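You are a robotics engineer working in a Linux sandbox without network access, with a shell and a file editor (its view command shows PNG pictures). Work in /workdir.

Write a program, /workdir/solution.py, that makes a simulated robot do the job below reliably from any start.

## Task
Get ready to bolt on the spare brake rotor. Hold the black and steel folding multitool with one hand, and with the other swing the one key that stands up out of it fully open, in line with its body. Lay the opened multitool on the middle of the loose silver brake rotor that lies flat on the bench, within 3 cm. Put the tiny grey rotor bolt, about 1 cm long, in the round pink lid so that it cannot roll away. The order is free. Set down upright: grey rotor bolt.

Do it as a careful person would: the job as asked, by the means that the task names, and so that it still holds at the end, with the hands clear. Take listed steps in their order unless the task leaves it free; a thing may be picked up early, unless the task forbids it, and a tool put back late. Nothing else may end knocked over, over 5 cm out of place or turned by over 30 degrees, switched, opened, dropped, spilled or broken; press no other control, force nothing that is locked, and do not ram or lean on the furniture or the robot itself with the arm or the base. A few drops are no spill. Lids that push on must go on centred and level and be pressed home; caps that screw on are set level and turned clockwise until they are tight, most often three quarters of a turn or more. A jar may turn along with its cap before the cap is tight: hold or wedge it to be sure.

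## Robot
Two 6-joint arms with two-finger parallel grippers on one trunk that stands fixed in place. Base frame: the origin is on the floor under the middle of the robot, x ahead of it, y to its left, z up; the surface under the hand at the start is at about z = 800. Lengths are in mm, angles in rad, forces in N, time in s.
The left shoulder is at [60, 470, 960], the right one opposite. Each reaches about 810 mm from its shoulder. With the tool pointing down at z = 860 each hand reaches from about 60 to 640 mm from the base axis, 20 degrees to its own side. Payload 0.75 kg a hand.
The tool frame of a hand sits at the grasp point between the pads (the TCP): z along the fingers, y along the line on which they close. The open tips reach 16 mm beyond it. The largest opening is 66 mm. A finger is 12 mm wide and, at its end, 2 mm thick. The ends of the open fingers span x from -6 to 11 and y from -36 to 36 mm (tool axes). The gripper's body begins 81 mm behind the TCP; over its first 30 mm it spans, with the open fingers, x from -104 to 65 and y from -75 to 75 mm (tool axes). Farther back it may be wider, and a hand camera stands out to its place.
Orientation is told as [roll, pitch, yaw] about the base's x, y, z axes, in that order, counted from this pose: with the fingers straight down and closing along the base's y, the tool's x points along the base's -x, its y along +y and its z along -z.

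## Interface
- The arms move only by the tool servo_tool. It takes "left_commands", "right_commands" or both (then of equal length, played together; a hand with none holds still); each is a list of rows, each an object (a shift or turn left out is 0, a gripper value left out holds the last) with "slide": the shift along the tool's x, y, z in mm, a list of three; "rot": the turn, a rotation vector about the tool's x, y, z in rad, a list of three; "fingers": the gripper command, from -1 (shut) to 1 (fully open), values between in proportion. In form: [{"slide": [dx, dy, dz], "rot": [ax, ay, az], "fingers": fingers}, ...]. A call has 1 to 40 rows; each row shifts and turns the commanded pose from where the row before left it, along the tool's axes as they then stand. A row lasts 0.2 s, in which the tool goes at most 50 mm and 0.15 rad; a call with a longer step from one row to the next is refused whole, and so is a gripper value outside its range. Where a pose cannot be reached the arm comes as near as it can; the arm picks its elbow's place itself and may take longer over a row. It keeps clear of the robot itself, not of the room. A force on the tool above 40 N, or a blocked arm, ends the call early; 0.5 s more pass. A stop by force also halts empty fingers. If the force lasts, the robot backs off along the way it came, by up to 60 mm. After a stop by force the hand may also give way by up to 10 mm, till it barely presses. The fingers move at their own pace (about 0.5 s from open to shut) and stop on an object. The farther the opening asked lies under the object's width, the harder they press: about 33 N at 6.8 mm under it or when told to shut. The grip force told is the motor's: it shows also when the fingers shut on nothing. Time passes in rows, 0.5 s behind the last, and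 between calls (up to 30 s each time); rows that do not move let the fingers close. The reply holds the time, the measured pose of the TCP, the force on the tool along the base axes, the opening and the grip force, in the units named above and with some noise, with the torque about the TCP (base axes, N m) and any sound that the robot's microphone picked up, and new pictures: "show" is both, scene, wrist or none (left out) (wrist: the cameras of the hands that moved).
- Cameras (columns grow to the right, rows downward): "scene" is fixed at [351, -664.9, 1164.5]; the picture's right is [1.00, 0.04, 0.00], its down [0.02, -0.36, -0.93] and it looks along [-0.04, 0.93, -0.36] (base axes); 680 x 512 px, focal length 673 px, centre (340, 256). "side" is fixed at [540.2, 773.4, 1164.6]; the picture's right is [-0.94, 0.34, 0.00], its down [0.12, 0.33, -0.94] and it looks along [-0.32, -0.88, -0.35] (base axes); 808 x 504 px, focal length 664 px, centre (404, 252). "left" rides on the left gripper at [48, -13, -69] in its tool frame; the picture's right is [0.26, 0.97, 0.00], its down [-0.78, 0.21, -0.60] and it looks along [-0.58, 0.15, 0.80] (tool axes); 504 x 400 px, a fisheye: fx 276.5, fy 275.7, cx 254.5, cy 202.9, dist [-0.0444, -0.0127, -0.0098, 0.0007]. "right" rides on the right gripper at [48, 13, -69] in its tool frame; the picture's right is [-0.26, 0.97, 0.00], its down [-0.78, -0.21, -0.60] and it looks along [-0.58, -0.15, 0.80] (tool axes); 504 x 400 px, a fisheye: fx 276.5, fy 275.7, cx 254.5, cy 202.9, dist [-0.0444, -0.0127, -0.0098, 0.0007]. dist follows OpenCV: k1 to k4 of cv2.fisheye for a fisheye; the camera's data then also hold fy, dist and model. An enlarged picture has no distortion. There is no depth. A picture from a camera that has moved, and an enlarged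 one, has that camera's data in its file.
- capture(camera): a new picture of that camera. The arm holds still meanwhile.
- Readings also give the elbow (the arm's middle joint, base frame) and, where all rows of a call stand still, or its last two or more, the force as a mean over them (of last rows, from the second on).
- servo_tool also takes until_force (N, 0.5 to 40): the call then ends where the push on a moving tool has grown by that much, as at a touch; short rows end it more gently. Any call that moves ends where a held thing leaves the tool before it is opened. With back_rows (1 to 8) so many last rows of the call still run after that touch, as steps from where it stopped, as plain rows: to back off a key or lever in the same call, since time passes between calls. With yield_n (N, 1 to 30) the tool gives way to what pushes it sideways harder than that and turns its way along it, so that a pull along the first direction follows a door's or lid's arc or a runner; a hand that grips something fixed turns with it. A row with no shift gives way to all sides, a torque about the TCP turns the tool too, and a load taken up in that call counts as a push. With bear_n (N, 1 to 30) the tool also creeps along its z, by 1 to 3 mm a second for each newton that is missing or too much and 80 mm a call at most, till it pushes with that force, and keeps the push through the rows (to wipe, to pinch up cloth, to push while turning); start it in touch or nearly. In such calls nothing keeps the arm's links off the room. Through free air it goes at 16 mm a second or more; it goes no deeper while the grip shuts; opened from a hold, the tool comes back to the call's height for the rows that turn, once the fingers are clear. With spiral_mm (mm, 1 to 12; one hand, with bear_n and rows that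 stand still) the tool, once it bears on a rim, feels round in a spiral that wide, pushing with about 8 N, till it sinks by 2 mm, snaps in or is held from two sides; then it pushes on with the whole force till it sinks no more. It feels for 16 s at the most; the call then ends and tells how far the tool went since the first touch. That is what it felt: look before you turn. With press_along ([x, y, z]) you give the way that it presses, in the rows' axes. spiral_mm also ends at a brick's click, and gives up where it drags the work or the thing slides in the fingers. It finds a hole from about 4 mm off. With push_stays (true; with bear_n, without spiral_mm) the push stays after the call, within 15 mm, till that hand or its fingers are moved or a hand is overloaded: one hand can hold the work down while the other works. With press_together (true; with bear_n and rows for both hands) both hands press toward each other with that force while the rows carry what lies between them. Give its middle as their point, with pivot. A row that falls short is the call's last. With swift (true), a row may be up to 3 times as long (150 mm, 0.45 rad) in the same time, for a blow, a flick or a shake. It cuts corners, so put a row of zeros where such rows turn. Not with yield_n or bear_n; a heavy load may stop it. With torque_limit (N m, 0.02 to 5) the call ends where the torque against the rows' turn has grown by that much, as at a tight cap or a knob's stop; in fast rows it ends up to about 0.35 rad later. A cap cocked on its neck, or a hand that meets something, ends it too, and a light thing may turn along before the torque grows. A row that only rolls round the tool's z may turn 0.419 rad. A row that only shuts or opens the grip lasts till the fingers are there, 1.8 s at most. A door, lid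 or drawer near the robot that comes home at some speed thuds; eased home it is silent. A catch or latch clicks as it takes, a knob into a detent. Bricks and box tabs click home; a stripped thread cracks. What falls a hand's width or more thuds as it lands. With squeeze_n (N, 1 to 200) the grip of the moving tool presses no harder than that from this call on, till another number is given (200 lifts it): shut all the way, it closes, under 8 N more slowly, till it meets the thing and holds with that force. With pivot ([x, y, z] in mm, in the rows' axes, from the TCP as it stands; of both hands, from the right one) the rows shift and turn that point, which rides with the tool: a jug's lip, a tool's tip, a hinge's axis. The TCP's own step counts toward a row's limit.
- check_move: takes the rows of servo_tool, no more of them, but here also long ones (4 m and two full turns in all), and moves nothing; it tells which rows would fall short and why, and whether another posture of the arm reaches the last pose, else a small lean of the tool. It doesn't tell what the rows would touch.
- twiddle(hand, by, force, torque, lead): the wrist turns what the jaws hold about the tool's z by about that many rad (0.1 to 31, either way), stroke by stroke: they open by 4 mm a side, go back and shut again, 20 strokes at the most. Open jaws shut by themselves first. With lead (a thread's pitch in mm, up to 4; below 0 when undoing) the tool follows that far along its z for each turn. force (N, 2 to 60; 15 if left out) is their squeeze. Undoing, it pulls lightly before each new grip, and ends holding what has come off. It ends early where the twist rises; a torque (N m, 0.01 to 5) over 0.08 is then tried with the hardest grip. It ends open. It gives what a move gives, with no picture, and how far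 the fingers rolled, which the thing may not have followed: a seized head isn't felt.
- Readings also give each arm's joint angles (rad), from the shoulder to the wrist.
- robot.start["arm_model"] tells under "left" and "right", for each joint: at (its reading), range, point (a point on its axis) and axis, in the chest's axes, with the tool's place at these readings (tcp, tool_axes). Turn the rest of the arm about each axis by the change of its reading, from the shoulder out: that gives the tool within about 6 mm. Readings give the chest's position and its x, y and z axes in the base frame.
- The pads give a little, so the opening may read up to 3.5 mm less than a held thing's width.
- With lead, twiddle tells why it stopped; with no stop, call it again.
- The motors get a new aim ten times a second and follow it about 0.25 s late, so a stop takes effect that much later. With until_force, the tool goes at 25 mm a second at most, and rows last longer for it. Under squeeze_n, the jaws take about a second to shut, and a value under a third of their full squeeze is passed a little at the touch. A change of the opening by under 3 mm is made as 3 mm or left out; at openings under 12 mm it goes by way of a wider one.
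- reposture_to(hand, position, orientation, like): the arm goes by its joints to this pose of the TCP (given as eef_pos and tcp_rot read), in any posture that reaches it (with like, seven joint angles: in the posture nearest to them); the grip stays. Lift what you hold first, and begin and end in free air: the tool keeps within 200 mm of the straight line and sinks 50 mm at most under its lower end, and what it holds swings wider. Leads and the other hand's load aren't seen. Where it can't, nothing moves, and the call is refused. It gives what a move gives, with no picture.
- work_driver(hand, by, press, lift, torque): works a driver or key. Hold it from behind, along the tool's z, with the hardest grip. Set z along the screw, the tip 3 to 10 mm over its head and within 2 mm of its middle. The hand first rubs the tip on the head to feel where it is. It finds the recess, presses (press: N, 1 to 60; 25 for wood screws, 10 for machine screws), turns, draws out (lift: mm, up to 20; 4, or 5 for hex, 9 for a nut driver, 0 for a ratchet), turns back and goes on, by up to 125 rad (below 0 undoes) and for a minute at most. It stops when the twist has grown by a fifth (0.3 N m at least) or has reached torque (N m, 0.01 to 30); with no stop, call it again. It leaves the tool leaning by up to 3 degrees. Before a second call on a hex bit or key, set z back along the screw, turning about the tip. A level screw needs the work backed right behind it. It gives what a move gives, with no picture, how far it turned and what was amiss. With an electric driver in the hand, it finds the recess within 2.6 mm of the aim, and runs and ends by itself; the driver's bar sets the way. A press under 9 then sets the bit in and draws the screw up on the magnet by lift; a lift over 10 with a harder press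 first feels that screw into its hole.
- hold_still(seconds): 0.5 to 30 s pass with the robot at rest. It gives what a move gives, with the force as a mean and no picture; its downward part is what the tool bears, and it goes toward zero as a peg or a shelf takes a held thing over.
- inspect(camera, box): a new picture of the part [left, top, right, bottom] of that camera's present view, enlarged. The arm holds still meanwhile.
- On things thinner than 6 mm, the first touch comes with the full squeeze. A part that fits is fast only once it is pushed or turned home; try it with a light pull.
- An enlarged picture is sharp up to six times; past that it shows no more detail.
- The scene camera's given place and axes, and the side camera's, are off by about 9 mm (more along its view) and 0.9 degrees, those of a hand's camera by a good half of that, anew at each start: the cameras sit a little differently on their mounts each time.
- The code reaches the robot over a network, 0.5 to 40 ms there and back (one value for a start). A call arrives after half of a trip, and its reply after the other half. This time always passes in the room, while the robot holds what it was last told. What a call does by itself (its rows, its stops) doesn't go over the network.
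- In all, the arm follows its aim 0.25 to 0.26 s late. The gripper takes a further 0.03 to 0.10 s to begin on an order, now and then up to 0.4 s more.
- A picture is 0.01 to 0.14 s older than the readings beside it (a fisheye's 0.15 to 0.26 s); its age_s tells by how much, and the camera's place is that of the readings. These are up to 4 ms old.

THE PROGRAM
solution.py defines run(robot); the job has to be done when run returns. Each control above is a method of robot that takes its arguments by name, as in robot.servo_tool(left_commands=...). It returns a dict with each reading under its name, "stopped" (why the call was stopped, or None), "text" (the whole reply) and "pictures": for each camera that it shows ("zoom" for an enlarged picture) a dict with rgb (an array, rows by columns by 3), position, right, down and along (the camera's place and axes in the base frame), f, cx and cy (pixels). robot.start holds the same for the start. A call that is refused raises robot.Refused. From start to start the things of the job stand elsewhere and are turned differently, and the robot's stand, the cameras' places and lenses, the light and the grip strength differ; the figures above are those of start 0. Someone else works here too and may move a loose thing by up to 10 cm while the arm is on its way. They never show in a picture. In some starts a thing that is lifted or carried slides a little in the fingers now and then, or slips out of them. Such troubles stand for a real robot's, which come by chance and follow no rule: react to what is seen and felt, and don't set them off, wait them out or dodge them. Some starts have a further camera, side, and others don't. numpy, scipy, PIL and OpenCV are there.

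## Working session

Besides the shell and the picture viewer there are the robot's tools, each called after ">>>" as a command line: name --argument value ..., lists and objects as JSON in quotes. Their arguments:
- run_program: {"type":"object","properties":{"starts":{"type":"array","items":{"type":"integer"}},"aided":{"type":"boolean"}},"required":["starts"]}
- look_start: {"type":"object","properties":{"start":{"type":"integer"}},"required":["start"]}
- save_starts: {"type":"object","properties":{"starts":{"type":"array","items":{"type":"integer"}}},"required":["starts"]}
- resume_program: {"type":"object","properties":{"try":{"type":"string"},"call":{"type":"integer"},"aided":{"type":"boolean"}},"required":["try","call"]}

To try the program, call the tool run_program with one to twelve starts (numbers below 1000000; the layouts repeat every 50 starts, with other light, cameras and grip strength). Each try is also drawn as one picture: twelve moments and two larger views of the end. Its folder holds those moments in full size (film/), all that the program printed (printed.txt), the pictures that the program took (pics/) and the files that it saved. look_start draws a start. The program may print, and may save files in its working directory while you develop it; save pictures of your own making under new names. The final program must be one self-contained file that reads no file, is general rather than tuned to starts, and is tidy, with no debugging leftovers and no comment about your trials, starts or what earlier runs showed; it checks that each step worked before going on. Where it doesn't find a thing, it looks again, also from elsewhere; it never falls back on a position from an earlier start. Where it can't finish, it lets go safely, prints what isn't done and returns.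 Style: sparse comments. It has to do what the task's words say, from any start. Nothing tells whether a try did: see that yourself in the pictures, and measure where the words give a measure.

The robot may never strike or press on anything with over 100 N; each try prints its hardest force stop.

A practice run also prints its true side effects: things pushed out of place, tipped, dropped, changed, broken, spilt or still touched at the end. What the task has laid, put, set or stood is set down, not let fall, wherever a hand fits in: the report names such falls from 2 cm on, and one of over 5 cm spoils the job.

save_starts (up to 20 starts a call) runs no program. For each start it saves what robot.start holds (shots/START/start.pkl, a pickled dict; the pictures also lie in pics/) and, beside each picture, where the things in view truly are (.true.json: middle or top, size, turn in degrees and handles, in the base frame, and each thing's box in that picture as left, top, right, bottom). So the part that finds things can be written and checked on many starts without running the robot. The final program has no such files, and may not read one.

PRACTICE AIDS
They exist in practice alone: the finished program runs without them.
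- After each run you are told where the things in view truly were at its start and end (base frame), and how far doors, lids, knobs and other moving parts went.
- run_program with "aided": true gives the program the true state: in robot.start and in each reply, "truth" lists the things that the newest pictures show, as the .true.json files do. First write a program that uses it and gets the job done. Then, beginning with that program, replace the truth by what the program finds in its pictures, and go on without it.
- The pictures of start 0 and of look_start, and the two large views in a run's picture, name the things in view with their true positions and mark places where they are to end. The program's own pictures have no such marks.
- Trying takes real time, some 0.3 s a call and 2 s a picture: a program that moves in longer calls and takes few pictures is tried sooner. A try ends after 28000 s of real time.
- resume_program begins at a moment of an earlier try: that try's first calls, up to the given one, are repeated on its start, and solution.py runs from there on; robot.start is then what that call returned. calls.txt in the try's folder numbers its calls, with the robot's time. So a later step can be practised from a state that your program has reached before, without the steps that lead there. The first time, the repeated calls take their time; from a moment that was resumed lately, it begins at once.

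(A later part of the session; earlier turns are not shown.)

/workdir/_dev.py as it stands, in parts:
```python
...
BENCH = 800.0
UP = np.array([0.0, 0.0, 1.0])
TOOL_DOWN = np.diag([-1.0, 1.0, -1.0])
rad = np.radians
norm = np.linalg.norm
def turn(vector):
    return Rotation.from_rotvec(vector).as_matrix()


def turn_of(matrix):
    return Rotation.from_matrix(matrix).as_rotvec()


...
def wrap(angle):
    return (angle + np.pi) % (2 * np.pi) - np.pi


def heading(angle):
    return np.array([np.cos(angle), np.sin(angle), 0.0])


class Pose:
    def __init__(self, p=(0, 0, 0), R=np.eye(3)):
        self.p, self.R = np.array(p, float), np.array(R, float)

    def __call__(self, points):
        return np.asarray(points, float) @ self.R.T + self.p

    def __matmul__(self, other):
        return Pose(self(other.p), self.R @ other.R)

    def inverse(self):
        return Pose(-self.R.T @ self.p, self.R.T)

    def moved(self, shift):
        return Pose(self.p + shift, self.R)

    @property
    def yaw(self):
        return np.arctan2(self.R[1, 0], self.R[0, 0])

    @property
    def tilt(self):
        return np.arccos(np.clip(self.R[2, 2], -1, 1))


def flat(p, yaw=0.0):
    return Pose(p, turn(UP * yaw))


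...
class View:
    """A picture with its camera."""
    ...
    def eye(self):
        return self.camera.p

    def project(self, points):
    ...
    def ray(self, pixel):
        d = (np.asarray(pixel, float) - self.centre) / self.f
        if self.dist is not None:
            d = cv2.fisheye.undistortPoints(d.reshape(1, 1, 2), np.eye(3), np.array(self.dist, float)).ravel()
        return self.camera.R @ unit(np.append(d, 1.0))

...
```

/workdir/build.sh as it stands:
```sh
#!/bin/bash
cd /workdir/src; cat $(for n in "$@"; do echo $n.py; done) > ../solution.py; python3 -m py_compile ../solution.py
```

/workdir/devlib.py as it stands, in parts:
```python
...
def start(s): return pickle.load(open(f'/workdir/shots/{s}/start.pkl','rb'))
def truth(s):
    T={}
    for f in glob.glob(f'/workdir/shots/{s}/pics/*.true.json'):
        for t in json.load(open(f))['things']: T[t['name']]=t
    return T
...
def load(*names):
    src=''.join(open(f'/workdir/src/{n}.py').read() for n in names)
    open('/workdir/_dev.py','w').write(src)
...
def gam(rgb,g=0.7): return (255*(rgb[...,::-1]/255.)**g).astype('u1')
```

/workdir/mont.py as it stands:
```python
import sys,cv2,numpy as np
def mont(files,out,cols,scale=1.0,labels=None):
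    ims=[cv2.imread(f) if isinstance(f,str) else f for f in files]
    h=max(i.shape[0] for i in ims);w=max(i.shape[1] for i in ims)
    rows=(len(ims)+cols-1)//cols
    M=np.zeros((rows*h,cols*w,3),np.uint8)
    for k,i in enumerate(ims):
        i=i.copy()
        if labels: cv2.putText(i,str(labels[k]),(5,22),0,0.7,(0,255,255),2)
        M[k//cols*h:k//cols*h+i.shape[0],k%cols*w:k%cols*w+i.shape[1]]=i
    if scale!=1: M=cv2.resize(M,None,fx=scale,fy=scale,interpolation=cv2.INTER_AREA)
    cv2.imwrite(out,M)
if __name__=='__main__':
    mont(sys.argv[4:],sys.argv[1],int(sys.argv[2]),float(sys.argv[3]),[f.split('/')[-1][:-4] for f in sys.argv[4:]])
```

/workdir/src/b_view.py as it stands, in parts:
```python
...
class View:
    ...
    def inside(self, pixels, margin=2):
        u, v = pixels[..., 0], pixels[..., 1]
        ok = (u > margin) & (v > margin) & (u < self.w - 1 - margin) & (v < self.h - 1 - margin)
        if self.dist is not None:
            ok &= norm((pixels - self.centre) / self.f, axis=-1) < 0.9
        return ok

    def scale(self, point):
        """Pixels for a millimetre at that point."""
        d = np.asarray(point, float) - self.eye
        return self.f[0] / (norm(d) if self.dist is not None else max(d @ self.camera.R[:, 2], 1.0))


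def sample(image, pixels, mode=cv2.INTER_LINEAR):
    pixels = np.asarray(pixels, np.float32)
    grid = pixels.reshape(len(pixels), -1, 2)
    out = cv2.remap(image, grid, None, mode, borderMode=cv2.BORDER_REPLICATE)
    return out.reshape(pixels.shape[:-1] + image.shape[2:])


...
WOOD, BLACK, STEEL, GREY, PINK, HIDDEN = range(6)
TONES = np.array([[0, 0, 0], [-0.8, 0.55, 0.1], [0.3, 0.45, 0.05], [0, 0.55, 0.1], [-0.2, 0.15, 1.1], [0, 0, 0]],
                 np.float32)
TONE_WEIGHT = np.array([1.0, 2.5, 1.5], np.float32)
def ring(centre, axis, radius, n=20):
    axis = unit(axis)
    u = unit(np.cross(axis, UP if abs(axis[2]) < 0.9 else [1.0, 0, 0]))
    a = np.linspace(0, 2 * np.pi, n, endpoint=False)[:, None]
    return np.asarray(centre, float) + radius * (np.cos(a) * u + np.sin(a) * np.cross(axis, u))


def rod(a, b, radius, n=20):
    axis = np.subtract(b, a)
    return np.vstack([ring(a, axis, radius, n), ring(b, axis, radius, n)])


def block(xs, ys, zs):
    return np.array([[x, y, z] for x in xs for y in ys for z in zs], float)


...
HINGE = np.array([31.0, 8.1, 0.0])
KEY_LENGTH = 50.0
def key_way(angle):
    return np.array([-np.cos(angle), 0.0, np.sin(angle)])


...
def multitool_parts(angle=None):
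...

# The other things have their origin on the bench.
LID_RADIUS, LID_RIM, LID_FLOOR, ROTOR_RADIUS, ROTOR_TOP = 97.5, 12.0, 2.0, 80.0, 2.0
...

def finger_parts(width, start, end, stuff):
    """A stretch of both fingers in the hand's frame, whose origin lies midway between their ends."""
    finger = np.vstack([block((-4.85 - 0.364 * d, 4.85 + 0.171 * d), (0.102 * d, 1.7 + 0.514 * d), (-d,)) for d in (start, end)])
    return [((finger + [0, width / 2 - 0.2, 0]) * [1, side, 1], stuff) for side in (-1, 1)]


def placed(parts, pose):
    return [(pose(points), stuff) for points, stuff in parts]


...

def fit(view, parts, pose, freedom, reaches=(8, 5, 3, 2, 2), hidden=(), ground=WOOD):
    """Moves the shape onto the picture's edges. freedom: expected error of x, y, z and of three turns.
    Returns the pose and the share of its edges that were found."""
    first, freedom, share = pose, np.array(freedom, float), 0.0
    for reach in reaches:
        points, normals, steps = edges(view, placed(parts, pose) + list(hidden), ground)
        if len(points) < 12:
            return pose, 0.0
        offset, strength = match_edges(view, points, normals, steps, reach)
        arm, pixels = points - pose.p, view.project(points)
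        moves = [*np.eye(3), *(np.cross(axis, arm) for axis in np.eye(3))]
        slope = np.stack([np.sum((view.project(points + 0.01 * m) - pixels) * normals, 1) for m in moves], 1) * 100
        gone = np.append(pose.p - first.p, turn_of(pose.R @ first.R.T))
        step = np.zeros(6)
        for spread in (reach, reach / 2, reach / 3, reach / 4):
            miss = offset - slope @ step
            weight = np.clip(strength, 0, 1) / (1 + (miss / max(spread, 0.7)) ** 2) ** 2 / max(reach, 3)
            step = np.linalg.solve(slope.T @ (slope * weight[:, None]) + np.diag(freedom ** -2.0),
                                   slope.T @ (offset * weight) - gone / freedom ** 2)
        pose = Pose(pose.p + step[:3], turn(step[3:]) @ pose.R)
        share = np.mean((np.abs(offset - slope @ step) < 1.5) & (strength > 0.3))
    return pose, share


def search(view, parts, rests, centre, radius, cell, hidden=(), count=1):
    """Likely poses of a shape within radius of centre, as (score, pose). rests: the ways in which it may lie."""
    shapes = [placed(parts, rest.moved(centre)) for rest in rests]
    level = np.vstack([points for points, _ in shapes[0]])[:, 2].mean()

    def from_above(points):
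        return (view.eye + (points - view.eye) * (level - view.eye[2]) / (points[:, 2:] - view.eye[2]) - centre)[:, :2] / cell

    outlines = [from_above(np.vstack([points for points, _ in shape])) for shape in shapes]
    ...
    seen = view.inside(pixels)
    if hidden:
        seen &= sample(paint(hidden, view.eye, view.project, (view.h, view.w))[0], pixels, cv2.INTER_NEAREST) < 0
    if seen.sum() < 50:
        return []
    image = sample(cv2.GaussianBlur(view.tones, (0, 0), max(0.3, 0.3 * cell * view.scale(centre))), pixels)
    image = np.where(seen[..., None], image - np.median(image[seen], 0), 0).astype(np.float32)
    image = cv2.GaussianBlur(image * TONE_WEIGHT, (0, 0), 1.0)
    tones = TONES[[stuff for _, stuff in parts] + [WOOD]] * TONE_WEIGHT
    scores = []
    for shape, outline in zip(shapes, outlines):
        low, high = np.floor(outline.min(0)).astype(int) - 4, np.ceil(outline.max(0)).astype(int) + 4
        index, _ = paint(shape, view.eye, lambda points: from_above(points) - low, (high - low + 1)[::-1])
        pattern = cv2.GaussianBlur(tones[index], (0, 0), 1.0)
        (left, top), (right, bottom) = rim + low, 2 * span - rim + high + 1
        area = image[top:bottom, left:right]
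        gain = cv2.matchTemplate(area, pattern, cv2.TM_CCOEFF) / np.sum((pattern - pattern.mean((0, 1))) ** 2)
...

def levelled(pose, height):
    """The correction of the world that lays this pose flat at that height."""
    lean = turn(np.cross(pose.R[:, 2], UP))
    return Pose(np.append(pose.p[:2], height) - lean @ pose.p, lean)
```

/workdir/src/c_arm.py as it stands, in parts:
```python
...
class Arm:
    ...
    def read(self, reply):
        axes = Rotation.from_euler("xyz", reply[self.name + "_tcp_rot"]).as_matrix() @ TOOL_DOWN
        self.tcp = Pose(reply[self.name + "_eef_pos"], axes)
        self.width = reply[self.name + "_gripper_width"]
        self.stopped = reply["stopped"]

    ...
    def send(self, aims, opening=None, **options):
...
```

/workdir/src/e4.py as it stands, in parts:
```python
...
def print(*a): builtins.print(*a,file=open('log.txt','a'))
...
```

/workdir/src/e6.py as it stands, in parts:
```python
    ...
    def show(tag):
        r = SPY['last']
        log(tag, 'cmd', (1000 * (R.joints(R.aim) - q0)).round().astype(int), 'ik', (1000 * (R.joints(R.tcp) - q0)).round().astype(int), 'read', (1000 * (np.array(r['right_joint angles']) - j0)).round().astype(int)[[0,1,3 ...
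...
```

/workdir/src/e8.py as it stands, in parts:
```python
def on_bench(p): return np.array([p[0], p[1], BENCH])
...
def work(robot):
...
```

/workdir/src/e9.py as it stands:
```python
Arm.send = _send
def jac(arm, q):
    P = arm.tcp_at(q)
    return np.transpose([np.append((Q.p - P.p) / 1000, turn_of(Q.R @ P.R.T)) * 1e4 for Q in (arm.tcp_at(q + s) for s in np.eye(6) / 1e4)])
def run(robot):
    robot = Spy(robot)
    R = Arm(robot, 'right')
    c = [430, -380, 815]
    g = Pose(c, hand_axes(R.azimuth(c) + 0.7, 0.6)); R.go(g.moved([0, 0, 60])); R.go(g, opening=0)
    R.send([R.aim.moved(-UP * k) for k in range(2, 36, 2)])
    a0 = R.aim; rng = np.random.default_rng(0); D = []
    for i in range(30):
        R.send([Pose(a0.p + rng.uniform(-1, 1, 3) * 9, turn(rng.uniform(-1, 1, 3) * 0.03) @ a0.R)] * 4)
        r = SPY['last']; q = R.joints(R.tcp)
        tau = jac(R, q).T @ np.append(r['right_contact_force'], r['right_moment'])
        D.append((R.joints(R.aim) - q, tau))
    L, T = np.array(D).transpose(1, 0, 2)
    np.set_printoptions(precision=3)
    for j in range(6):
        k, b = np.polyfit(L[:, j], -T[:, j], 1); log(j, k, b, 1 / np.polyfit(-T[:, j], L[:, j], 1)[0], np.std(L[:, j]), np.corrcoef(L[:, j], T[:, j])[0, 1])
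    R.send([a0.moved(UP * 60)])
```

>>> run_program --starts '[4]' --aided true

```text
start 4: the program crashed; ended at 10 s after 3 calls; force stops 1, the hardest at 44 N; side effects: none; picture: runs/014_start4/film.png
truly, at the start (base frame, mm): folding multitool middle [501.0, 53.0, 807.0], turned -90.0 degrees; star key middle [509.0, 27.0, 821.0], turned to 70.0 degrees (shut 0.0, open 180.0); slotted brake rotor middle [389.0, 299.0, 801.0], turned 148.0 degrees; spare bolt middle [507.0, -63.0, 805.0], turned -177.0 degrees; pink lid top [301.0, -39.0, 802.0], turned 178.0 degrees; pink tub lid middle [301.0, -39.0, 806.0], turned 178.0 degrees; four millimetre key middle [493.0, 68.0, 807.0], turned to -0.0 degrees (shut 0.0, open 180.0); five millimetre key middle [504.0, 65.0, 807.0], turned to -0.0 degrees (shut 0.0, open 180.0); three millimetre key middle [488.0, 34.0, 807.0], turned to -0.0 degrees (shut 0.0, open 180.0); thinnest hex key middle [515.0, 75.0, 807.0], turned to -0.0 degrees (shut 0.0, open 180.0); cross-head key middle [498.0, 35.0, 807.0], turned to -0.0 degrees (shut 0.0, open 180.0)
truly, at the end (base frame, mm): folding multitool middle [501.0, 53.0, 807.0], turned -90.0 degrees; star key middle [509.0, 27.0, 821.0], turned to 70.0 degrees (shut 0.0, open 180.0); slotted brake rotor middle [389.0, 299.0, 801.0], turned 148.0 degrees; spare bolt middle [507.0, -63.0, 805.0], turned -177.0 degrees; pink lid top [301.0, -39.0, 802.0], turned 178.0 degrees; pink rag middle [624.0, -424.0, 816.0], its own corners [[625.0, -274.0, 803.0], [603.0, -524.0, 803.0], [605.0, -567.0, 806.0], [737.0, -359.0, 808.0]], 38% lying open; four millimetre key middle [493.0, 68.0, 807.0], turned to -0.0 degrees (shut 0.0, open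 180.0); pink tub lid middle [301.0, -39.0, 806.0], turned 178.0 degrees; five millimetre key middle [504.0, 65.0, 807.0], turned to -0.0 degrees (shut 0.0, open 180.0); three millimetre key middle [488.0, 34.0, 807.0], turned to -0.0 degrees (shut 0.0, open 180.0); thinnest hex key middle [515.0, 75.0, 807.0], turned to -0.0 degrees (shut 0.0, open 180.0); cross-head key middle [498.0, 35.0, 807.0], turned to -0.0 degrees (shut 0.0, open 180.0); pliers handle middle [757.0, -375.0, 805.0], turned to 0.0 degrees (shut 0.0, open 32.0); combination pliers middle [761.0, -357.0, 805.0], turned -173.0 degrees; yellow marking crayon middle [738.0, -582.0, 805.0], turned 145.0 degrees; headset ring middle [800.0, -421.0, 802.0], turned -90.0 degrees
truly, parts that move: star key turns from 0 (shut) to 180 (open) degrees: 70 at the start, 70 to 70 on the way, 70 at the end; four millimetre key turns from 0 (shut) to 180 (open) degrees: -0 at the start, -0 to -0 on the way, -0 at the end; five millimetre key turns from 0 (shut) to 180 (open) degrees: -0 at the start, -0 to -0 on the way, -0 at the end; three millimetre key turns from 0 (shut) to 180 (open) degrees: -0 at the start, -0 to -0 on the way, -0 at the end; thinnest hex key turns from 0 (shut) to 180 (open) degrees: -0 at the start, -0 to -0 on the way, -0 at the end; cross-head key turns from 0 (shut) to 180 (open) degrees: -0 at the start, -0 to -0 on the way, -0 at the end; pliers handle turns from 0 (shut) to 32 (open) degrees: 0 at the start, 0 to 0 on the way, 0 at the end
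Traceback (most recent call last):
  File "solution.py", line 524, in run
    R.send([R.aim.moved(-UP * k) for k in range(2, 36, 2)])
    ~~~~~~^^^^^^^^^^^^^^^^^^^^^^^^^^^^^^^^^^^^^^^^^^^^^^^^^
  File "solution.py", line 404, in send
    raise Trouble(f"the {self.name} arm was stopped: {self.stopped}")
<run_path>.Trouble: the right arm was stopped: stopped in row 15 (right hand): the force on the tool passed its limit at 44 N (the readings are from after the stop); the commanded pose is now the measured one
```

```bash
cd /workdir && cut -c1-250 $(ls -d runs/* | tail -1)/log.txt | sed 's/lags.*\] / /' | head -150; cat $(ls -d runs/* | tail -1)/printed.txt
```

```text
      TEXT ['stops so far: 1, the hardest at 44 N', 'stopped in row 15 (right hand): the force on the tool passed its limit at 44 N (the readings are from after the stop); the commanded pose is now the measured one']
Traceback (most recent call last):
  File "solution.py", line 524, in run
    R.send([R.aim.moved(-UP * k) for k in range(2, 36, 2)])
    ~~~~~~^^^^^^^^^^^^^^^^^^^^^^^^^^^^^^^^^^^^^^^^^^^^^^^^^
  File "solution.py", line 404, in send
    raise Trouble(f"the {self.name} arm was stopped: {self.stopped}")
<run_path>.Trouble: the right arm was stopped: stopped in row 15 (right hand): the force on the tool passed its limit at 44 N (the readings are from after the stop); the commanded pose is now the measured one
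```

```bash
cd /workdir && sed -i 's/range(2, 36, 2)/range(2, 22, 2)/; s/3) \* 9, turn/3) * 5, turn/' src/e9.py && python3 - <<'E'
s=open('/workdir/src/e9.py').read()
s=s.replace("        R.send([Pose(a0.p","        try: R.send([Pose(a0.p").replace("] * 4)\n","] * 4)\n        except Trouble: continue\n")
open('/workdir/src/e9.py','w').write(s)
E
./build.sh a_geom b_view c_arm z_spy e9
```

```text
(no output)
```

>>> run_program --starts '[4]' --aided true

```text
start 4: the program ran to its end; ended at 49 s after 34 calls; force stops 3, the hardest at 51 N; side effects: none; picture: runs/015_start4/film.png
truly, at the start (base frame, mm): folding multitool middle [501.0, 53.0, 807.0], turned -90.0 degrees; star key middle [509.0, 27.0, 821.0], turned to 70.0 degrees (shut 0.0, open 180.0); slotted brake rotor middle [389.0, 299.0, 801.0], turned 148.0 degrees; spare bolt middle [507.0, -63.0, 805.0], turned -177.0 degrees; pink lid top [301.0, -39.0, 802.0], turned 178.0 degrees; pink tub lid middle [301.0, -39.0, 806.0], turned 178.0 degrees; four millimetre key middle [493.0, 68.0, 807.0], turned to -0.0 degrees (shut 0.0, open 180.0); five millimetre key middle [504.0, 65.0, 807.0], turned to -0.0 degrees (shut 0.0, open 180.0); three millimetre key middle [488.0, 34.0, 807.0], turned to -0.0 degrees (shut 0.0, open 180.0); thinnest hex key middle [515.0, 75.0, 807.0], turned to -0.0 degrees (shut 0.0, open 180.0); cross-head key middle [498.0, 35.0, 807.0], turned to -0.0 degrees (shut 0.0, open 180.0)
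truly, at the end (base frame, mm): folding multitool middle [501.0, 53.0, 807.0], turned -90.0 degrees; star key middle [509.0, 27.0, 821.0], turned to 70.0 degrees (shut 0.0, open 180.0); slotted brake rotor middle [389.0, 299.0, 801.0], turned 148.0 degrees; spare bolt middle [507.0, -63.0, 805.0], turned -177.0 degrees; pink lid top [301.0, -39.0, 802.0], turned 178.0 degrees; pink rag middle [624.0, -424.0, 816.0], its own corners [[625.0, -274.0, 803.0], [603.0, -524.0, 803.0], [605.0, -567.0, 806.0], [737.0, -359.0, 808.0]], 38% lying open; four millimetre key middle [493.0, 68.0, 807.0], turned to -0.0 degrees (shut 0.0, open 180.0); pink tub lid middle [301.0, -39.0, 806.0], turned 178.0 degrees; five millimetre key middle [504.0, 65.0, 807.0], turned to -0.0 degrees (shut 0.0, open 180.0); three millimetre key middle [488.0, 34.0, 807.0], turned to -0.0 degrees (shut 0.0, open 180.0); thinnest hex key middle [515.0, 75.0, 807.0], turned to -0.0 degrees (shut 0.0, open 180.0); cross-head key middle [498.0, 35.0, 807.0], turned to -0.0 degrees (shut 0.0, open 180.0); pliers handle middle [757.0, -375.0, 805.0], turned to 0.0 degrees (shut 0.0, open 32.0); combination pliers middle [761.0, -357.0, 805.0], turned -173.0 degrees; yellow marking crayon middle [738.0, -582.0, 805.0], turned 145.0 degrees; headset ring middle [800.0, -421.0, 802.0], turned -90.0 degrees
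truly, parts that move: star key turns from 0 (shut) to 180 (open) degrees: 70 at the start, 70 to 70 on the way, 70 at the end; four millimetre key turns from 0 (shut) to 180 (open) degrees: -0 at the start, -0 to -0 on the way, -0 at the end; five millimetre key turns from 0 (shut) to 180 (open) degrees: -0 at the start, -0 to -0 on the way, -0 at the end; three millimetre key turns from 0 (shut) to 180 (open) degrees: -0 at the start, -0 to -0 on the way, -0 at the end; thinnest hex key turns from 0 (shut) to 180 (open) degrees: -0 at the start, -0 to -0 on the way, -0 at the end; cross-head key turns from 0 (shut) to 180 (open) degrees: -0 at the start, -0 to -0 on the way, -0 at the end; pliers handle turns from 0 (shut) to 32 (open) degrees: 0 at the start, 0 to 0 on the way, 0 at the end
```

```bash
cd /workdir && cut -c1-250 $(ls -d runs/* | tail -1)/log.txt | sed 's/lags.*\] / /' | head -150; cat $(ls -d runs/* | tail -1)/printed.txt
```

```text
      TEXT ['stops so far: 1, the hardest at 51 N', 'stopped in row 3 (right hand): the force on the tool passed its limit at 51 N (the readings are from after the stop); the commanded pose is now the measured one']
      TEXT ['stops so far: 1, the hardest at 51 N']
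      TEXT ['stops so far: 1, the hardest at 51 N']
      TEXT ['stops so far: 1, the hardest at 51 N']
      TEXT ['stops so far: 1, the hardest at 51 N']
      TEXT ['stops so far: 1, the hardest at 51 N']
      TEXT ['stops so far: 1, the hardest at 51 N']
      TEXT ['stops so far: 1, the hardest at 51 N']
      TEXT ['stops so far: 1, the hardest at 51 N']
      TEXT ['stops so far: 1, the hardest at 51 N']
      TEXT ['stops so far: 2, the hardest at 51 N', 'stopped in row 3 (right hand): the force on the tool passed its limit at 40 N (the readings are from after the stop); the commanded pose is now the measured one']
      TEXT ['stops so far: 2, the hardest at 51 N']
      TEXT ['stops so far: 3, the hardest at 51 N', 'stopped in row 3 (right hand): the force on the tool passed its limit at 40 N (the readings are from after the stop); the commanded pose is now the measured one']
      TEXT ['stops so far: 3, the hardest at 51 N']
      TEXT ['stops so far: 3, the hardest at 51 N']
      TEXT ['stops so far: 3, the hardest at 51 N']
      TEXT ['stops so far: 3, the hardest at 51 N']
      TEXT ['stops so far: 3, the hardest at 51 N']
      TEXT ['stops so far: 3, the hardest at 51 N']
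      TEXT ['stops so far: 3, the hardest at 51 N']
      TEXT ['stops so far: 3, the hardest at 51 N']
      TEXT ['stops so far: 3, the hardest at 51 N']
      TEXT ['stops so far: 3, the hardest at 51 N']
      TEXT ['stops so far: 3, the hardest at 51 N']
      TEXT ['stops so far: 3, the hardest at 51 N']
0 224.3467171419377 0.4290224621870312 271.560519349621 0.006448582720213634 -0.9089218508449596
1 114.11111204397284 -1.8148866921392866 275.241488487202 0.009694054272979471 -0.6438830905589384
2 344.3206121385195 0.008337647609706495 460.63035443424843 0.006586154864971006 -0.8645800978680934
3 13.352042699784727 0.15826206248155772 93.55573797730365 0.012190199684855619 -0.3777797212622358
4 28.77995999563404 -1.2662845572830774 380.71062108314237 0.010041388140785876 -0.274946120714321
5 -2.284888099293599 -0.04173097934972101 -67.5960742825426 0.009193046208716204 0.18385342746796332
      TEXT ['stops so far: 3, the hardest at 51 N']
```

```bash
cd /workdir && python3 - <<'E'
from devlib import *
load('a_geom','b_view','c_arm')
from _dev import *
d=start(0);v=View(d['pictures']['scene'])
for z in (800,840,860,880,900):
    print(z,[ (v.eye+v.ray(p)*(z-v.eye[2])/v.ray(p)[2])[:2] for p in ((276,184),(128,511),(325,135),(190,511))])
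ims=[]
for s,cam in ((0,'side'),(49,'scene')):
    p=start(s)['pictures'][cam];v=View(p);im=gam(p['rgb']).copy()
    for (x,z,c) in ((160,850,(0,255,0)),(180,850,(0,0,255)),(160,870,(255,0,0)),(210,800,(0,255,255))):
        for y in range(-600,601,40):
            u=v.project([x,y,z]);cv2.circle(im,(int(u[0]),int(u[1])),2,c,-1)
    ims.append(im)
mont(ims,'v/a.png',2,0.9)
E
```

```text
800 [array([162.78, 682.1 ]), array([ 173.82, -266.22]), array([ 231.7 , 1210.16]), array([ 220.77, -264.25])]
840 [array([183.43, 534.28]), array([ 193.26, -309.97]), array([ 244.79, 1004.39]), array([ 235.06, -308.22])]
860 [array([193.76, 460.38]), array([ 202.98, -331.85]), array([251.34, 901.51]), array([ 242.21, -330.2 ])]
880 [array([204.09, 386.47]), array([ 212.71, -353.72]), array([257.88, 798.62]), array([ 249.35, -352.19])]
900 [array([214.42, 312.56]), array([ 222.43, -375.6 ]), array([264.43, 695.74]), array([ 256.5 , -374.17])]
```

View /workdir/v/a.png

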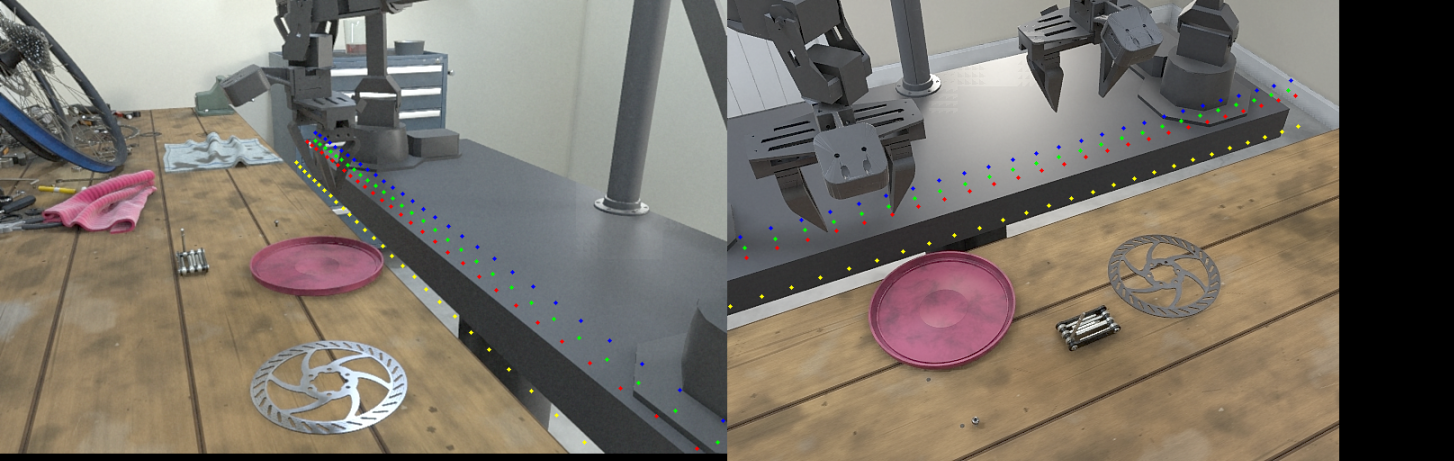

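```bash
cd /workdir && cp -r src src_old && python3 - <<'E'
s=open('src/a_geom.py').read()
s=s.replace("return Rotation.from_rotvec(vector).as_matrix()","return cv2.Rodrigues(np.asarray(vector, float))[0]")
s=s.replace('''def flat(p, yaw=0.0):''','''def on_bench(point):
    return np.array([point[0], point[1], BENCH])


def apart(a, b):
    return norm(np.subtract(a, b)[..., :2], axis=-1)


def flat(p, yaw=0.0):''')
open('src/a_geom.py','w').write(s)

s=open('src/b_view.py').read()
a=s.index('# The other things have their origin');b=s.index('def finger_parts(')
s=s[:a]+'''BOLT_FOOT = 8.6
BOLT_HEAD = ((-1.4, 3.6), (-0.8, 4.3), (0.0, 4.5), (1.0, 4.2), (1.8, 3.5), (2.3, 2.6))


class Thing:
    """rests: how it may lie on the bench. cell: the grain of a search. freedom: the error that a search leaves.
    bulk: what the hands keep off, as rings of (middle, inner radius, outer radius, height)."""

    def __init__(self, name, parts, rests, cell, freedom, bulk):
        self.name, self.parts, self.rests, self.cell, self.freedom, self.bulk = name, parts, rests, cell, freedom, bulk
        self.corners = np.vstack([points for points, _ in parts])
        self.radius = norm(self.corners, axis=1).max()


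LID = Thing("pink lid", [(rod(0 * UP, 12 * UP, 97.5, 72), PINK)], [Pose()], 3.0, [20, 20, 12, .08, .08, .001],
            [(0 * UP, 86, 98, 12)])
ROTOR = Thing("brake rotor", [(rod(0 * UP, 2 * UP, 80, 72), GREY), (ring(2.0 * UP, UP, 64, 48), WOOD),
                              (ring(2.1 * UP, UP, 25), GREY), (ring(2.2 * UP, UP, 17), WOOD)],
              [Pose()], 2.5, [20, 20, 12, .08, .08, .001], [(0 * UP, 0, 80, 2)])
MULTITOOL = Thing("multitool", multitool_parts(), [flat(7 * UP, yaw) for yaw in rad(np.arange(0, 180, 10))], 1.3,
                  [6, 6, 6, .05, .05, .1], [([x, 0, 0], 0, 26, 14) for x in (-20, 20)] + [(HINGE, 0, 20, 55)])
BOLT = Thing("bolt", [(rod(-BOLT_FOOT * UP, -UP, 2.3), GREY),
                      (np.vstack([ring(z * UP, UP, r, 24) for z, r in BOLT_HEAD]), GREY), (ring(2.4 * UP, UP, 1.8, 12), BLACK)],
             [Pose(BOLT_FOOT * UP)] + [flat(4.5 * UP, yaw) @ Pose(R=turn([0, rad(75), 0])) for yaw in rad(np.arange(0, 360, 30))],
             0.6, [3, 3, 3, .1, .1, .4], [(0 * UP, 0, 15, 16)])


'''+s[b:]
s=s.replace("cell, hidden=(), count=1):","cell, hidden=(), count=1, ground=WOOD):")
s=s.replace("tones = TONES[[stuff for _, stuff in parts] + [WOOD]] * TONE_WEIGHT","tones = TONES[[stuff for _, stuff in parts] + [ground]] * TONE_WEIGHT")
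a=s.index('def levelled(')
s=s[:a]+'''def levelled(pose):
    """The correction of the world that lays this pose flat on the bench."""
    lean = turn(np.cross(pose.R[:, 2], UP))
    return Pose(on_bench(pose.p) - lean @ pose.p, lean)


def key_angle(view, body):
    """How far the key is open, and how clearly its two flanks show."""
    angles = rad(np.arange(45, 188, 1.0))
    ways = np.array([key_way(angle) for angle in angles])[:, None]
    along = np.append(np.arange(12, KEY_LENGTH, 2.0), KEY_LENGTH + np.arange(3, 10, 2.0))
    axis = body(HINGE + along[:, None] * ways)
    across = np.cross(ways @ body.R.T, axis - view.eye)
    across /= norm(across, axis=-1, keepdims=True)
    offsets = np.arange(-3.6, 3.7, 0.4)
    pixels = view.project(axis[:, :, None] + offsets[:, None] * across[:, :, None])
    profile = sample(view.smooth, pixels) * TONE_WEIGHT
    steps = norm(profile[:, :, 2:] - profile[:, :, :-2], axis=-1) * view.inside(pixels[:, :, 1:-1])
    flanks = np.minimum(np.minimum(steps[..., 1:6].max(-1), steps[..., -6:-1].max(-1)), 0.4) / 0.4
    score = flanks[:, along < KEY_LENGTH].mean(1) - 0.4 * flanks[:, along > KEY_LENGTH].mean(1)
    score = np.convolve(score, [0.25, 0.5, 0.25], "same")
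    return angles[np.argmax(score)], score.max()
'''
open('src/b_view.py','w').write(s)
E
cat > src/c_arm.py <<'E'


# ---------------------------------------------------------------- arms

class Trouble(Exception):
    """A step did not work."""


TOOL_ON_ARM = turn([0, np.pi / 2, 0])
TIPS = Pose([4.0, 0.0, 16.0])
WIDE = 66.0
CRUISE = BENCH + 90
FINE = (1.3, 0.5, 1.0)
JOINT_LAG = np.array([0.003, 0.018, 0.008, 0.004, 0.005, 0.004])
JOINT_STIFFNESS = np.array([250.0, 300.0, 300.0, 60.0, 60.0, 60.0]) * 1000
HOUSING = np.vstack([block((55,), (-25, 25), (-78,)), block((64,), (-25, 25), (-100,)), block((-25, 25), (-75, 75), (-85,)),
                     block((-105,), (-25, 25), (-118,)), block((-117,), (-25, 25), (-138,))])


def hand_axes(yaw, tilt=0.0):
    """Fingers down, then leant by tilt toward the heading yaw, which is the side away from the hand's camera."""
    return turn(UP * yaw) @ TOOL_DOWN @ turn([0, -tilt, 0])


def backed(hand, distance):
    return hand.moved(-distance * hand.R[:, 2])


class Arm:
    """Moves the hand's frame, making up for the joints' friction and for the error of the readings."""

    def __init__(self, robot, name):
        self.robot, self.name = robot, name
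        model = robot.start["arm_model"][name]
        shoulder, elbow, wrist, tcp = np.array([*(model["point"][k] for k in (1, 3, 5)), model["tcp"]])
        self.shoulder = shoulder + robot.start["chest position"]
        self.links = norm(elbow - shoulder), norm(wrist - elbow), norm(tcp - wrist)
        self.skew, self.rise = np.eye(3), 0.0
        self.lags = np.array([-JOINT_LAG, JOINT_LAG])
        self.read(robot.start)
        self.aim = self.tcp
        self.lens = View(robot.start["pictures"][name])
        self.mount = self.hand.inverse() @ self.lens.camera
        self.aligned = False
        self.load = self.held = None

    def read(self, reply):
        axes = Rotation.from_euler("xyz", reply[self.name + "_tcp_rot"]).as_matrix() @ TOOL_DOWN
        self.tcp = Pose(reply[self.name + "_eef_pos"], axes)
        self.width = reply[self.name + "_gripper_width"]

    @property
    def hand(self):
        return Pose(self.tcp.p + self.rise * UP, self.skew @ self.tcp.R) @ TIPS

    def tcp_for(self, hand):
        tcp = hand @ TIPS.inverse()
        return Pose(tcp.p - self.rise * UP, self.skew.T @ tcp.R)

    def azimuth(self, point):
        return bearing(point - self.shoulder)

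    def joints(self, tcp):
        upper, fore, hand = self.links
        span = tcp.p - hand * tcp.R[:, 2] - self.shoulder
        reach = np.clip(norm(span), 50, upper + fore - 4)
        swing = bearing(span)
        lift = np.arcsin(span[2] / norm(span)) + np.arccos((upper ** 2 + reach ** 2 - fore ** 2) / (2 * upper * reach))
        elbow = np.arccos((reach ** 2 - upper ** 2 - fore ** 2) / (2 * upper * fore))
        w = (turn(UP * swing) @ turn([0, elbow - lift, 0])).T @ tcp.R @ TOOL_ON_ARM.T
        wrist = np.arctan2(w[1, 0], -w[2, 0]), np.arccos(np.clip(w[0, 0], -1, 1)), np.arctan2(w[0, 1], w[0, 2])
        return np.array([swing, lift, elbow, *wrist])

    def tcp_at(self, q):
        upper, fore, hand = self.links
        a = turn(UP * q[0]) @ turn([0, -q[1], 0])
        b = a @ turn([0, q[2], 0])
        axes = b @ turn([q[3], 0, 0]) @ turn([0, q[4], 0]) @ turn([q[5], 0, 0]) @ TOOL_ON_ARM
        return Pose(self.shoulder + upper * a[:, 0] + fore * b[:, 0] + hand * axes[:, 2], axes)

    def slopes(self, q):
        """How the tool shifts with each joint."""
        return np.array([self.tcp_at(q + step).p - self.tcp_at(q - step).p for step in np.eye(6) / 2000]) * 1000

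    def miss(self, q):
        """The turns of the three large joints that would bring the tool to where q puts it."""
        return np.append(np.linalg.solve(self.slopes(q)[:3].T, self.tcp_at(q).p - self.tcp.p), np.zeros(3))

    def strain(self, hand):
        """0 for an easy pose, 1 at the edge of what the arm can hold well."""
        tcp = self.tcp_for(hand)
        reach = norm(tcp.p - self.links[2] * tcp.R[:, 2] - self.shoulder)
        twist, pitch, roll = np.abs(self.joints(tcp)[3:])
        return max(0, (reach - 520) / 70, (240 - reach) / 80, (twist - 1.1) / 0.5, (0.6 - pitch) / 0.35,
                   (pitch - 1.6) / 0.2, (roll - 2.6) / 0.3)

    def send(self, aims, opening=None):
        rows = []
        for aim, width in zip(aims, np.broadcast_to(opening, len(aims))):
            step = self.aim.inverse() @ aim
            spin = turn_of(step.R)
            n = int(max(norm(step.p) / 49, norm(spin) / 0.148)) + 1
            fingers = {} if width is None else {"fingers": float(np.clip(2 * width / WIDE - 1, -1, 1))}
            rows += [{"slide": (turn(-spin * k / n) @ step.p / n).tolist(), "rot": (spin / n).tolist(), **fingers}
                     for k in range(n)]
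            self.aim = aim
        for i in range(0, len(rows), 40):
            reply = self.robot.servo_tool(**{self.name + "_commands": rows[i:i + 40]})
            self.read(reply)
            if reply["stopped"]:
                self.aim = self.tcp
                raise Trouble(f"the {self.name} arm {reply['stopped']}")

    def follow(self, hands, opening=None, push=None, trim=False):
        """Each joint's aim leads it by the lag that its friction causes. Moves without a push teach these lags."""
        q, lead, aims = self.joints(self.tcp), self.lags.mean(0), []
        for hand in hands:
            before, q = q, self.joints(self.tcp_for(hand))
            lead = np.clip(lead + (30 * self.miss(q) if trim else 10 * (q - before)), *self.lags)
            loaded = q if push is None else q + self.slopes(q) @ push / JOINT_STIFFNESS
            aims.append(self.tcp_at(loaded + lead))
        self.send(aims + [aims[-1], self.tcp_at(loaded + self.lags.mean(0))], opening)
        if push is None:
            self.lags += 0.8 * (lead == self.lags) * np.clip(self.miss(q), -0.012, 0.012)
            self.lags.sort(0)

    def path(self, start, goal, speed=30.0):
        def split(hand):
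            lean = np.cross(-UP, hand.R[:, 2])
            lean *= np.arccos(np.clip(-hand.R[2, 2], -1, 1)) / max(norm(lean), 1e-9)
            ahead = self.azimuth(backed(hand, 200).p)
            yaw = bearing((turn(-lean) @ hand.R @ TOOL_DOWN)[:, 0])
            return np.array([*hand.p, *(turn(-yaw * UP) @ lean), ahead + wrap(yaw - ahead)])

        a = split(start)
        d = split(goal) - a
        n = int(1.4 * max(norm(d[:3]) / speed, norm(d[3:]) / 0.12)) + 2
        shares = (1 - np.cos(np.pi * np.arange(1, n + 1) / n)) / 2
        return [Pose(s[:3], turn(UP * s[6]) @ turn(s[3:6]) @ TOOL_DOWN) for s in a + shares[:, None] * d]

    def go(self, goal, speed=30.0, opening=None, within=6.0):
        """within: the error allowed along the hand's x, y and z."""
        self.follow(self.path(self.hand, goal, speed), opening)
        for _ in range(12):
            error = (goal.p - self.hand.p) @ goal.R
            off = np.abs(error) > within
            if not off.any():
                return
            if off[0] or off[2] or abs(error[1]) > 2.5:
                self.follow([goal], trim=True)
            else:
                self.send([self.aim.moved(error[1] * self.aim.R[:, 1])] * 2)
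        if norm(goal.p - self.hand.p) > 3 * np.max(within):
            raise Trouble(f"the {self.name} hand does not get to its place")

    def travel(self, goal, opening=WIDE):
        """Goes there clear of all that stands on the bench, leaving and arriving along the fingers."""
        def high(hand):
            return backed(hand, max(0, CRUISE - hand.p[2]) / -hand.R[2, 2])

        if self.hand.p[2] < CRUISE - 10:
            self.go(high(self.hand), within=12)
        self.go(high(goal), opening=opening)
        if goal.p[2] < CRUISE:
            self.go(goal, 20, within=3)

    def park(self):
        goal = Pose([280, 0.87 * self.shoulder[1], BENCH + 200], hand_axes(0))
        if norm(goal.p - self.hand.p) > 20:
            self.travel(goal)

    def facing(self, point, distance, tilt=0.15):
        """An easy pose that points at the point from that far."""
        poses = [backed(Pose(point, hand_axes(self.azimuth(point), t)), distance) for t in np.arange(tilt, 0.95, 0.05)]
        return min(poses, key=lambda pose: max(self.strain(pose), 0.3))

    def grip(self, *openings):
        self.send([self.aim] * len(openings), openings)

    def touch_down(self, goal):
        """Lowers the hand at goal till it meets something."""
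        self.go(goal.moved(5 * UP), 6, within=1.3)
        for depth in np.arange(-3.5, 14, 1.5):
            self.follow([goal.moved(-depth * UP)], push=0 * UP)
            if self.hand.p[2] - goal.p[2] + depth > 2.5:
                return
        raise Trouble(f"the {self.name} hand finds nothing to set its load on")

    def fingers(self):
        return placed(finger_parts(self.width - 1, -1, 62, HIDDEN), self.hand)

    def look(self, point, radius):
        """A picture from the hand's camera, enlarged as far as the radius round the point allows."""
        lens = self.lens
        lens.camera = self.hand @ self.mount
        half = max(1.05 * lens.scale(point) * radius, 30)
        if half > 125:
            return View(self.robot.capture(camera=self.name)["pictures"][self.name], lens.camera)
        middle = np.clip(lens.project(point), half, [lens.w - half, lens.h - half])
        box = [int(x) for x in (*(middle - half), *(middle + half))]
        return View(self.robot.inspect(camera=self.name, box=box)["pictures"]["zoom"], lens.camera)

    def find_own_tips(self):
        """Corrects the camera's place on the hand."""
        hand = self.hand
        view = self.look(hand.p, self.width / 2 + 8)
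        parts = finger_parts(self.width, 0, 24, BLACK) + finger_parts(self.width, 22, 60, HIDDEN)
        fits = [fit(view, parts, hand @ Pose([x, y, 0]), [8, 8, 8, .002, .002, .002], 30)
                for x, y in ((0, 0), (6, 6), (6, -6), (-6, 6), (-6, -6))]
        tips, share = max(fits, key=lambda found: found[1])
        if share < 0.6:
            raise Trouble(f"the {self.name} camera does not make out its fingers")
        self.mount = tips.inverse() @ view.camera

    def correct(self, lean, pose, height):
        """Turns the belief about the hand by lean, and lifts it so that the thing seen at pose lies at height."""
        seen = self.hand.inverse() @ pose
        self.skew = turn(lean) @ self.skew
        self.rise += height - (self.hand @ seen).p[2]
        return self.hand @ seen
E
python3 - <<'E'
s=open('/workdir/src/a_geom.py').read()
s=s.replace('class Pose:','def bearing(vector):\n    return np.arctan2(vector[1], vector[0])\n\n\nclass Pose:').replace("return np.arctan2(self.R[1, 0], self.R[0, 0])","return bearing(self.R[:, 0])")
open('/workdir/src/a_geom.py','w').write(s)
s=open('/workdir/src/b_view.py').read()
s=s.replace("def fit(view, parts, pose, freedom, reaches=(8, 5, 3, 2, 2), hidden=(), ground=WOOD):","def fit(view, parts, pose, freedom, slack, hidden=(), ground=WOOD):")
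s=s.replace("freedom: expected error of x, y, z and of three turns.\n    Returns","freedom: expected error of x, y, z and of three turns;\n    slack: that error in pixels. Returns")
s=s.replace("    for reach in reaches:\n","    for reach in np.geomspace(np.clip(slack, 4, 30), 1.8, 7).round().astype(int):\n")
open('/workdir/src/b_view.py','w').write(s)
E
cat > src/d_job.py <<'E'


# ---------------------------------------------------------------- finding things

class Bench:
    """Knows where the things were last seen, and looks for them."""

    def __init__(self, robot):
        self.known, self.leads = {}, {}
        self.key = None
        self.survey(View(robot.start["pictures"]["scene"]))

    def survey(self, view):
        tiles = [on_bench([x, y]) for x in (300, 440, 580) for y in np.arange(-420, 430, 140)]
        tiles = [tile for tile in tiles if view.inside(view.project(tile), -60)]
        for thing, rests in ((LID, None), (ROTOR, None), (MULTITOOL, None), (BOLT, BOLT.rests[:1])):
            found = [f for tile in tiles
                     for f in search(view, thing.parts, rests or thing.rests, tile, 75, 1.7 * thing.cell, count=2)]
            poses = []
            for score, pose in sorted(found, key=lambda f: -f[0]):
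                if score > 0.2 and all(apart(pose.p, other.p) > max(thing.radius, 50) for other in poses):
                    poses.append(pose)
            if poses and thing is LID:
                pose, share = fit(view, LID.parts, poses[0], [50, 50, 30, .03, .03, .001], 16)
                if share > 0.5:
                    view.camera, poses[0] = levelled(pose) @ view.camera, levelled(pose) @ pose
            self.leads[thing] = [pose.p for pose in poses[:5]]
            if poses:
                self.known[thing] = poses[0]

    def floor(self, thing, point):
        """What the thing lies on at that point, and the height of that."""
        for under, stuff in ((LID, PINK), (ROTOR, WOOD)):
            if thing in (BOLT, MULTITOOL) and under in self.known and apart(point, self.known[under].p) < under.radius - 4:
                return stuff, BENCH + 2
        return WOOD, BENCH

    def spot(self, arm, thing, guess, radius):
        """The thing's pose, if the arm's camera now shows it within radius of guess."""
        ground, height = self.floor(thing, guess)
        centre, hidden = np.append(guess[:2], height), arm.fingers() + self.load_parts(arm)
        wide = arm.look(centre, thing.radius + radius)
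        cell = max(thing.cell, min(2 * thing.cell, 0.8 / wide.scale(centre)))
        for score, rest in search(wide, thing.parts, thing.rests, centre, radius, cell, hidden, 4, ground):
            if score < 0.25:
                break
            view = arm.look(rest.p, thing.radius + 8) if radius > thing.radius / 2 else wide
            slack = view.scale(rest.p) * (cell + 0.05 * thing.radius + 0.5)
            pose, share = fit(view, thing.parts, rest, thing.freedom, slack, hidden, ground)
            if share > 0.55:
                if thing is MULTITOOL:
                    pose = self.orient(view, pose, hidden)
                lean = np.zeros(3) if thing is BOLT or arm.load else np.cross(pose.R[:, 2], UP)
                if norm(lean) < (0.08 if arm.aligned else 0.2):
                    pose = arm.correct(lean, pose, rest.p[2])
                self.known[thing] = pose
                return pose

    def orient(self, view, body, hidden):
        """The body looks much the same from both ends; the key tells which is which."""
        ways = [body, body @ flat(0 * UP, np.pi)]
        if self.key is not None:
            way = max(ways, key=lambda pose: pose.R[:, 0] @ self.known[MULTITOOL].R[:, 0])
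            return fit(view, MULTITOOL.parts, way, MULTITOOL.freedom, 4, hidden)[0]
        fits = [fit(view, MULTITOOL.parts, way, MULTITOOL.freedom, 4, hidden) for way in ways]
        keys = [key_angle(view, pose) for pose, _ in fits]
        best = np.argmax([share + clarity for (_, share), (_, clarity) in zip(fits, keys)])
        self.key = keys[best][0]
        return fits[best][0]

    def load_parts(self, arm):
        if not arm.load:
            return []
        return [((arm.hand @ arm.held)(arm.load.corners), HIDDEN)]

    def find(self, arm, thing):
        """Looks where the thing was last seen, then at its other likely places, then all over the bench."""
        last = [self.known[thing].p] if thing in self.known else []
        grid = [on_bench([x, y]) for y in np.arange(-360, 361, 144) for x in (330, 500)]
        grid.sort(key=lambda point: apart(point, (last or [arm.shoulder])[0]))
        if thing is MULTITOOL:
            self.key = None
        for guess in last + self.leads[thing][1:] + grid:
            view_point = arm.facing(on_bench(guess), 190, 0.15 if thing is BOLT else 0.5)
            if arm.strain(view_point) < 1:
                arm.travel(view_point)
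                pose = self.spot(arm, thing, guess, 35) or self.spot(arm, thing, guess, 115)
                if pose:
                    return pose
        raise Trouble(f"the {thing.name} is not to be found")

    def follow_up(self, arm, thing, radius=12):
        pose = self.spot(arm, thing, self.known[thing].p, radius)
        if not pose:
            raise Trouble(f"the {thing.name} is no longer where it was")
        return pose

    def align(self, arm, thing):
        """Learns how the hand truly stands, from two views of a round thing."""
        if arm.aligned:
            return
        if thing in self.known:
            arm.travel(arm.facing(self.known[thing].p, 190, 0.5))
        arm.find_own_tips()
        self.find(arm, thing)
        middle, views = arm.facing(self.known[thing].p, 190, 0.5), []
        for side in (-50, 50):
            arm.go(middle.moved(side * middle.R[:, 1]))
            pose = self.follow_up(arm, thing, 35)
            views.append((arm.tcp.p, arm.skew.T @ (pose.p - arm.tcp.p - arm.rise * UP)))
        (a, from_a), (b, from_b) = views
        moved, shown = b - a, arm.skew @ (from_a - from_b)
        if norm(moved - shown) > 25:
            raise Trouble(f"the {thing.name} did not keep its place")
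        self.known[thing] = arm.correct(UP * wrap(bearing(moved) - bearing(shown)), pose, BENCH)
        arm.aligned = True

    def gap(self, points, skip=()):
        """The least distance of these points from the things on the bench and from the robot's own plate."""
        gaps = [np.maximum(points[:, 0] - 195, points[:, 2] - BENCH - 48)]
        for thing, pose in self.known.items():
            for middle, inner, outer, height in () if thing in skip else thing.bulk:
                away = apart(points, pose(middle))
                gaps.append(np.maximum(np.maximum(away - outer, inner - away), points[:, 2] - BENCH - height))
        return np.min(gaps)

    def cost(self, arm, hand, opening, skip=(), load=np.zeros((0, 3))):
        """Under 1 for a pose that the arm holds well and that keeps the hand and its load clear."""
        fingers = np.vstack([points for d in (0, 30) for points, _ in finger_parts(opening, d, d + 15, BLACK)])
        housing = hand(HOUSING)
        gap = min(self.gap(np.vstack([hand(fingers), housing, load]), skip), housing[:, 2].min() - BENCH - 4)
        return max(arm.strain(hand), 1 - (gap - 3) / 12)


# ---------------------------------------------------------------- the job

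HOLD_TILT = rad(40)
KEY_OPEN = rad(176)


def body_grip(body, along=-12.0, yaw=0.0, tilt=HOLD_TILT):
    return Pose(body([along, 0, -2.5]), hand_axes(body.yaw + yaw, tilt))


def key_grip(body, angle):
    return Pose(body(HINGE + 40 * key_way(angle)), hand_axes(body.yaw + np.pi, HOLD_TILT)) @ Pose([-1.0, 0, 3.5])


def bolt_grip(bolt, yaw, tilt):
    axes = hand_axes(yaw, tilt)
    lowest = (BENCH + 1.3 + 4.85 * abs(np.sin(tilt)) - bolt.p[2]) / axes[2, 2]
    return Pose(bolt.p, axes) @ Pose([0, 0, min(lowest, 4.5)])


class Job:
    def __init__(self, robot):
        self.left, self.right = Arm(robot, "left"), Arm(robot, "right")
        self.bench = Bench(robot)

    def use(self, arm):
        """Clears the bench for this arm."""
        (self.right if arm is self.left else self.left).park()
        self.bench.align(arm, ROTOR if arm is self.left else LID)
        return arm

    def close_in(self, arm, thing, grip_for, opening, stages):
        """Brings the open fingers round the thing, looking again at each stage."""
        arm.travel(backed(grip_for(self.bench.known[thing]), stages[0]), opening)
        pose = self.bench.follow_up(arm, thing, 25)
        for distance in stages[1:]:
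            arm.go(backed(grip_for(pose), distance), 12, within=1.5)
            pose = self.bench.follow_up(arm, thing, 6)
        arm.go(grip_for(pose), 8, within=FINE)
        return pose

    def take(self, arm, thing, pose, least, most):
        held = arm.hand.inverse() @ pose
        arm.grip(*np.linspace(arm.width, most, 4)[1:], (least + most) / 2, least, 0, 0)
        if not least < arm.width < most:
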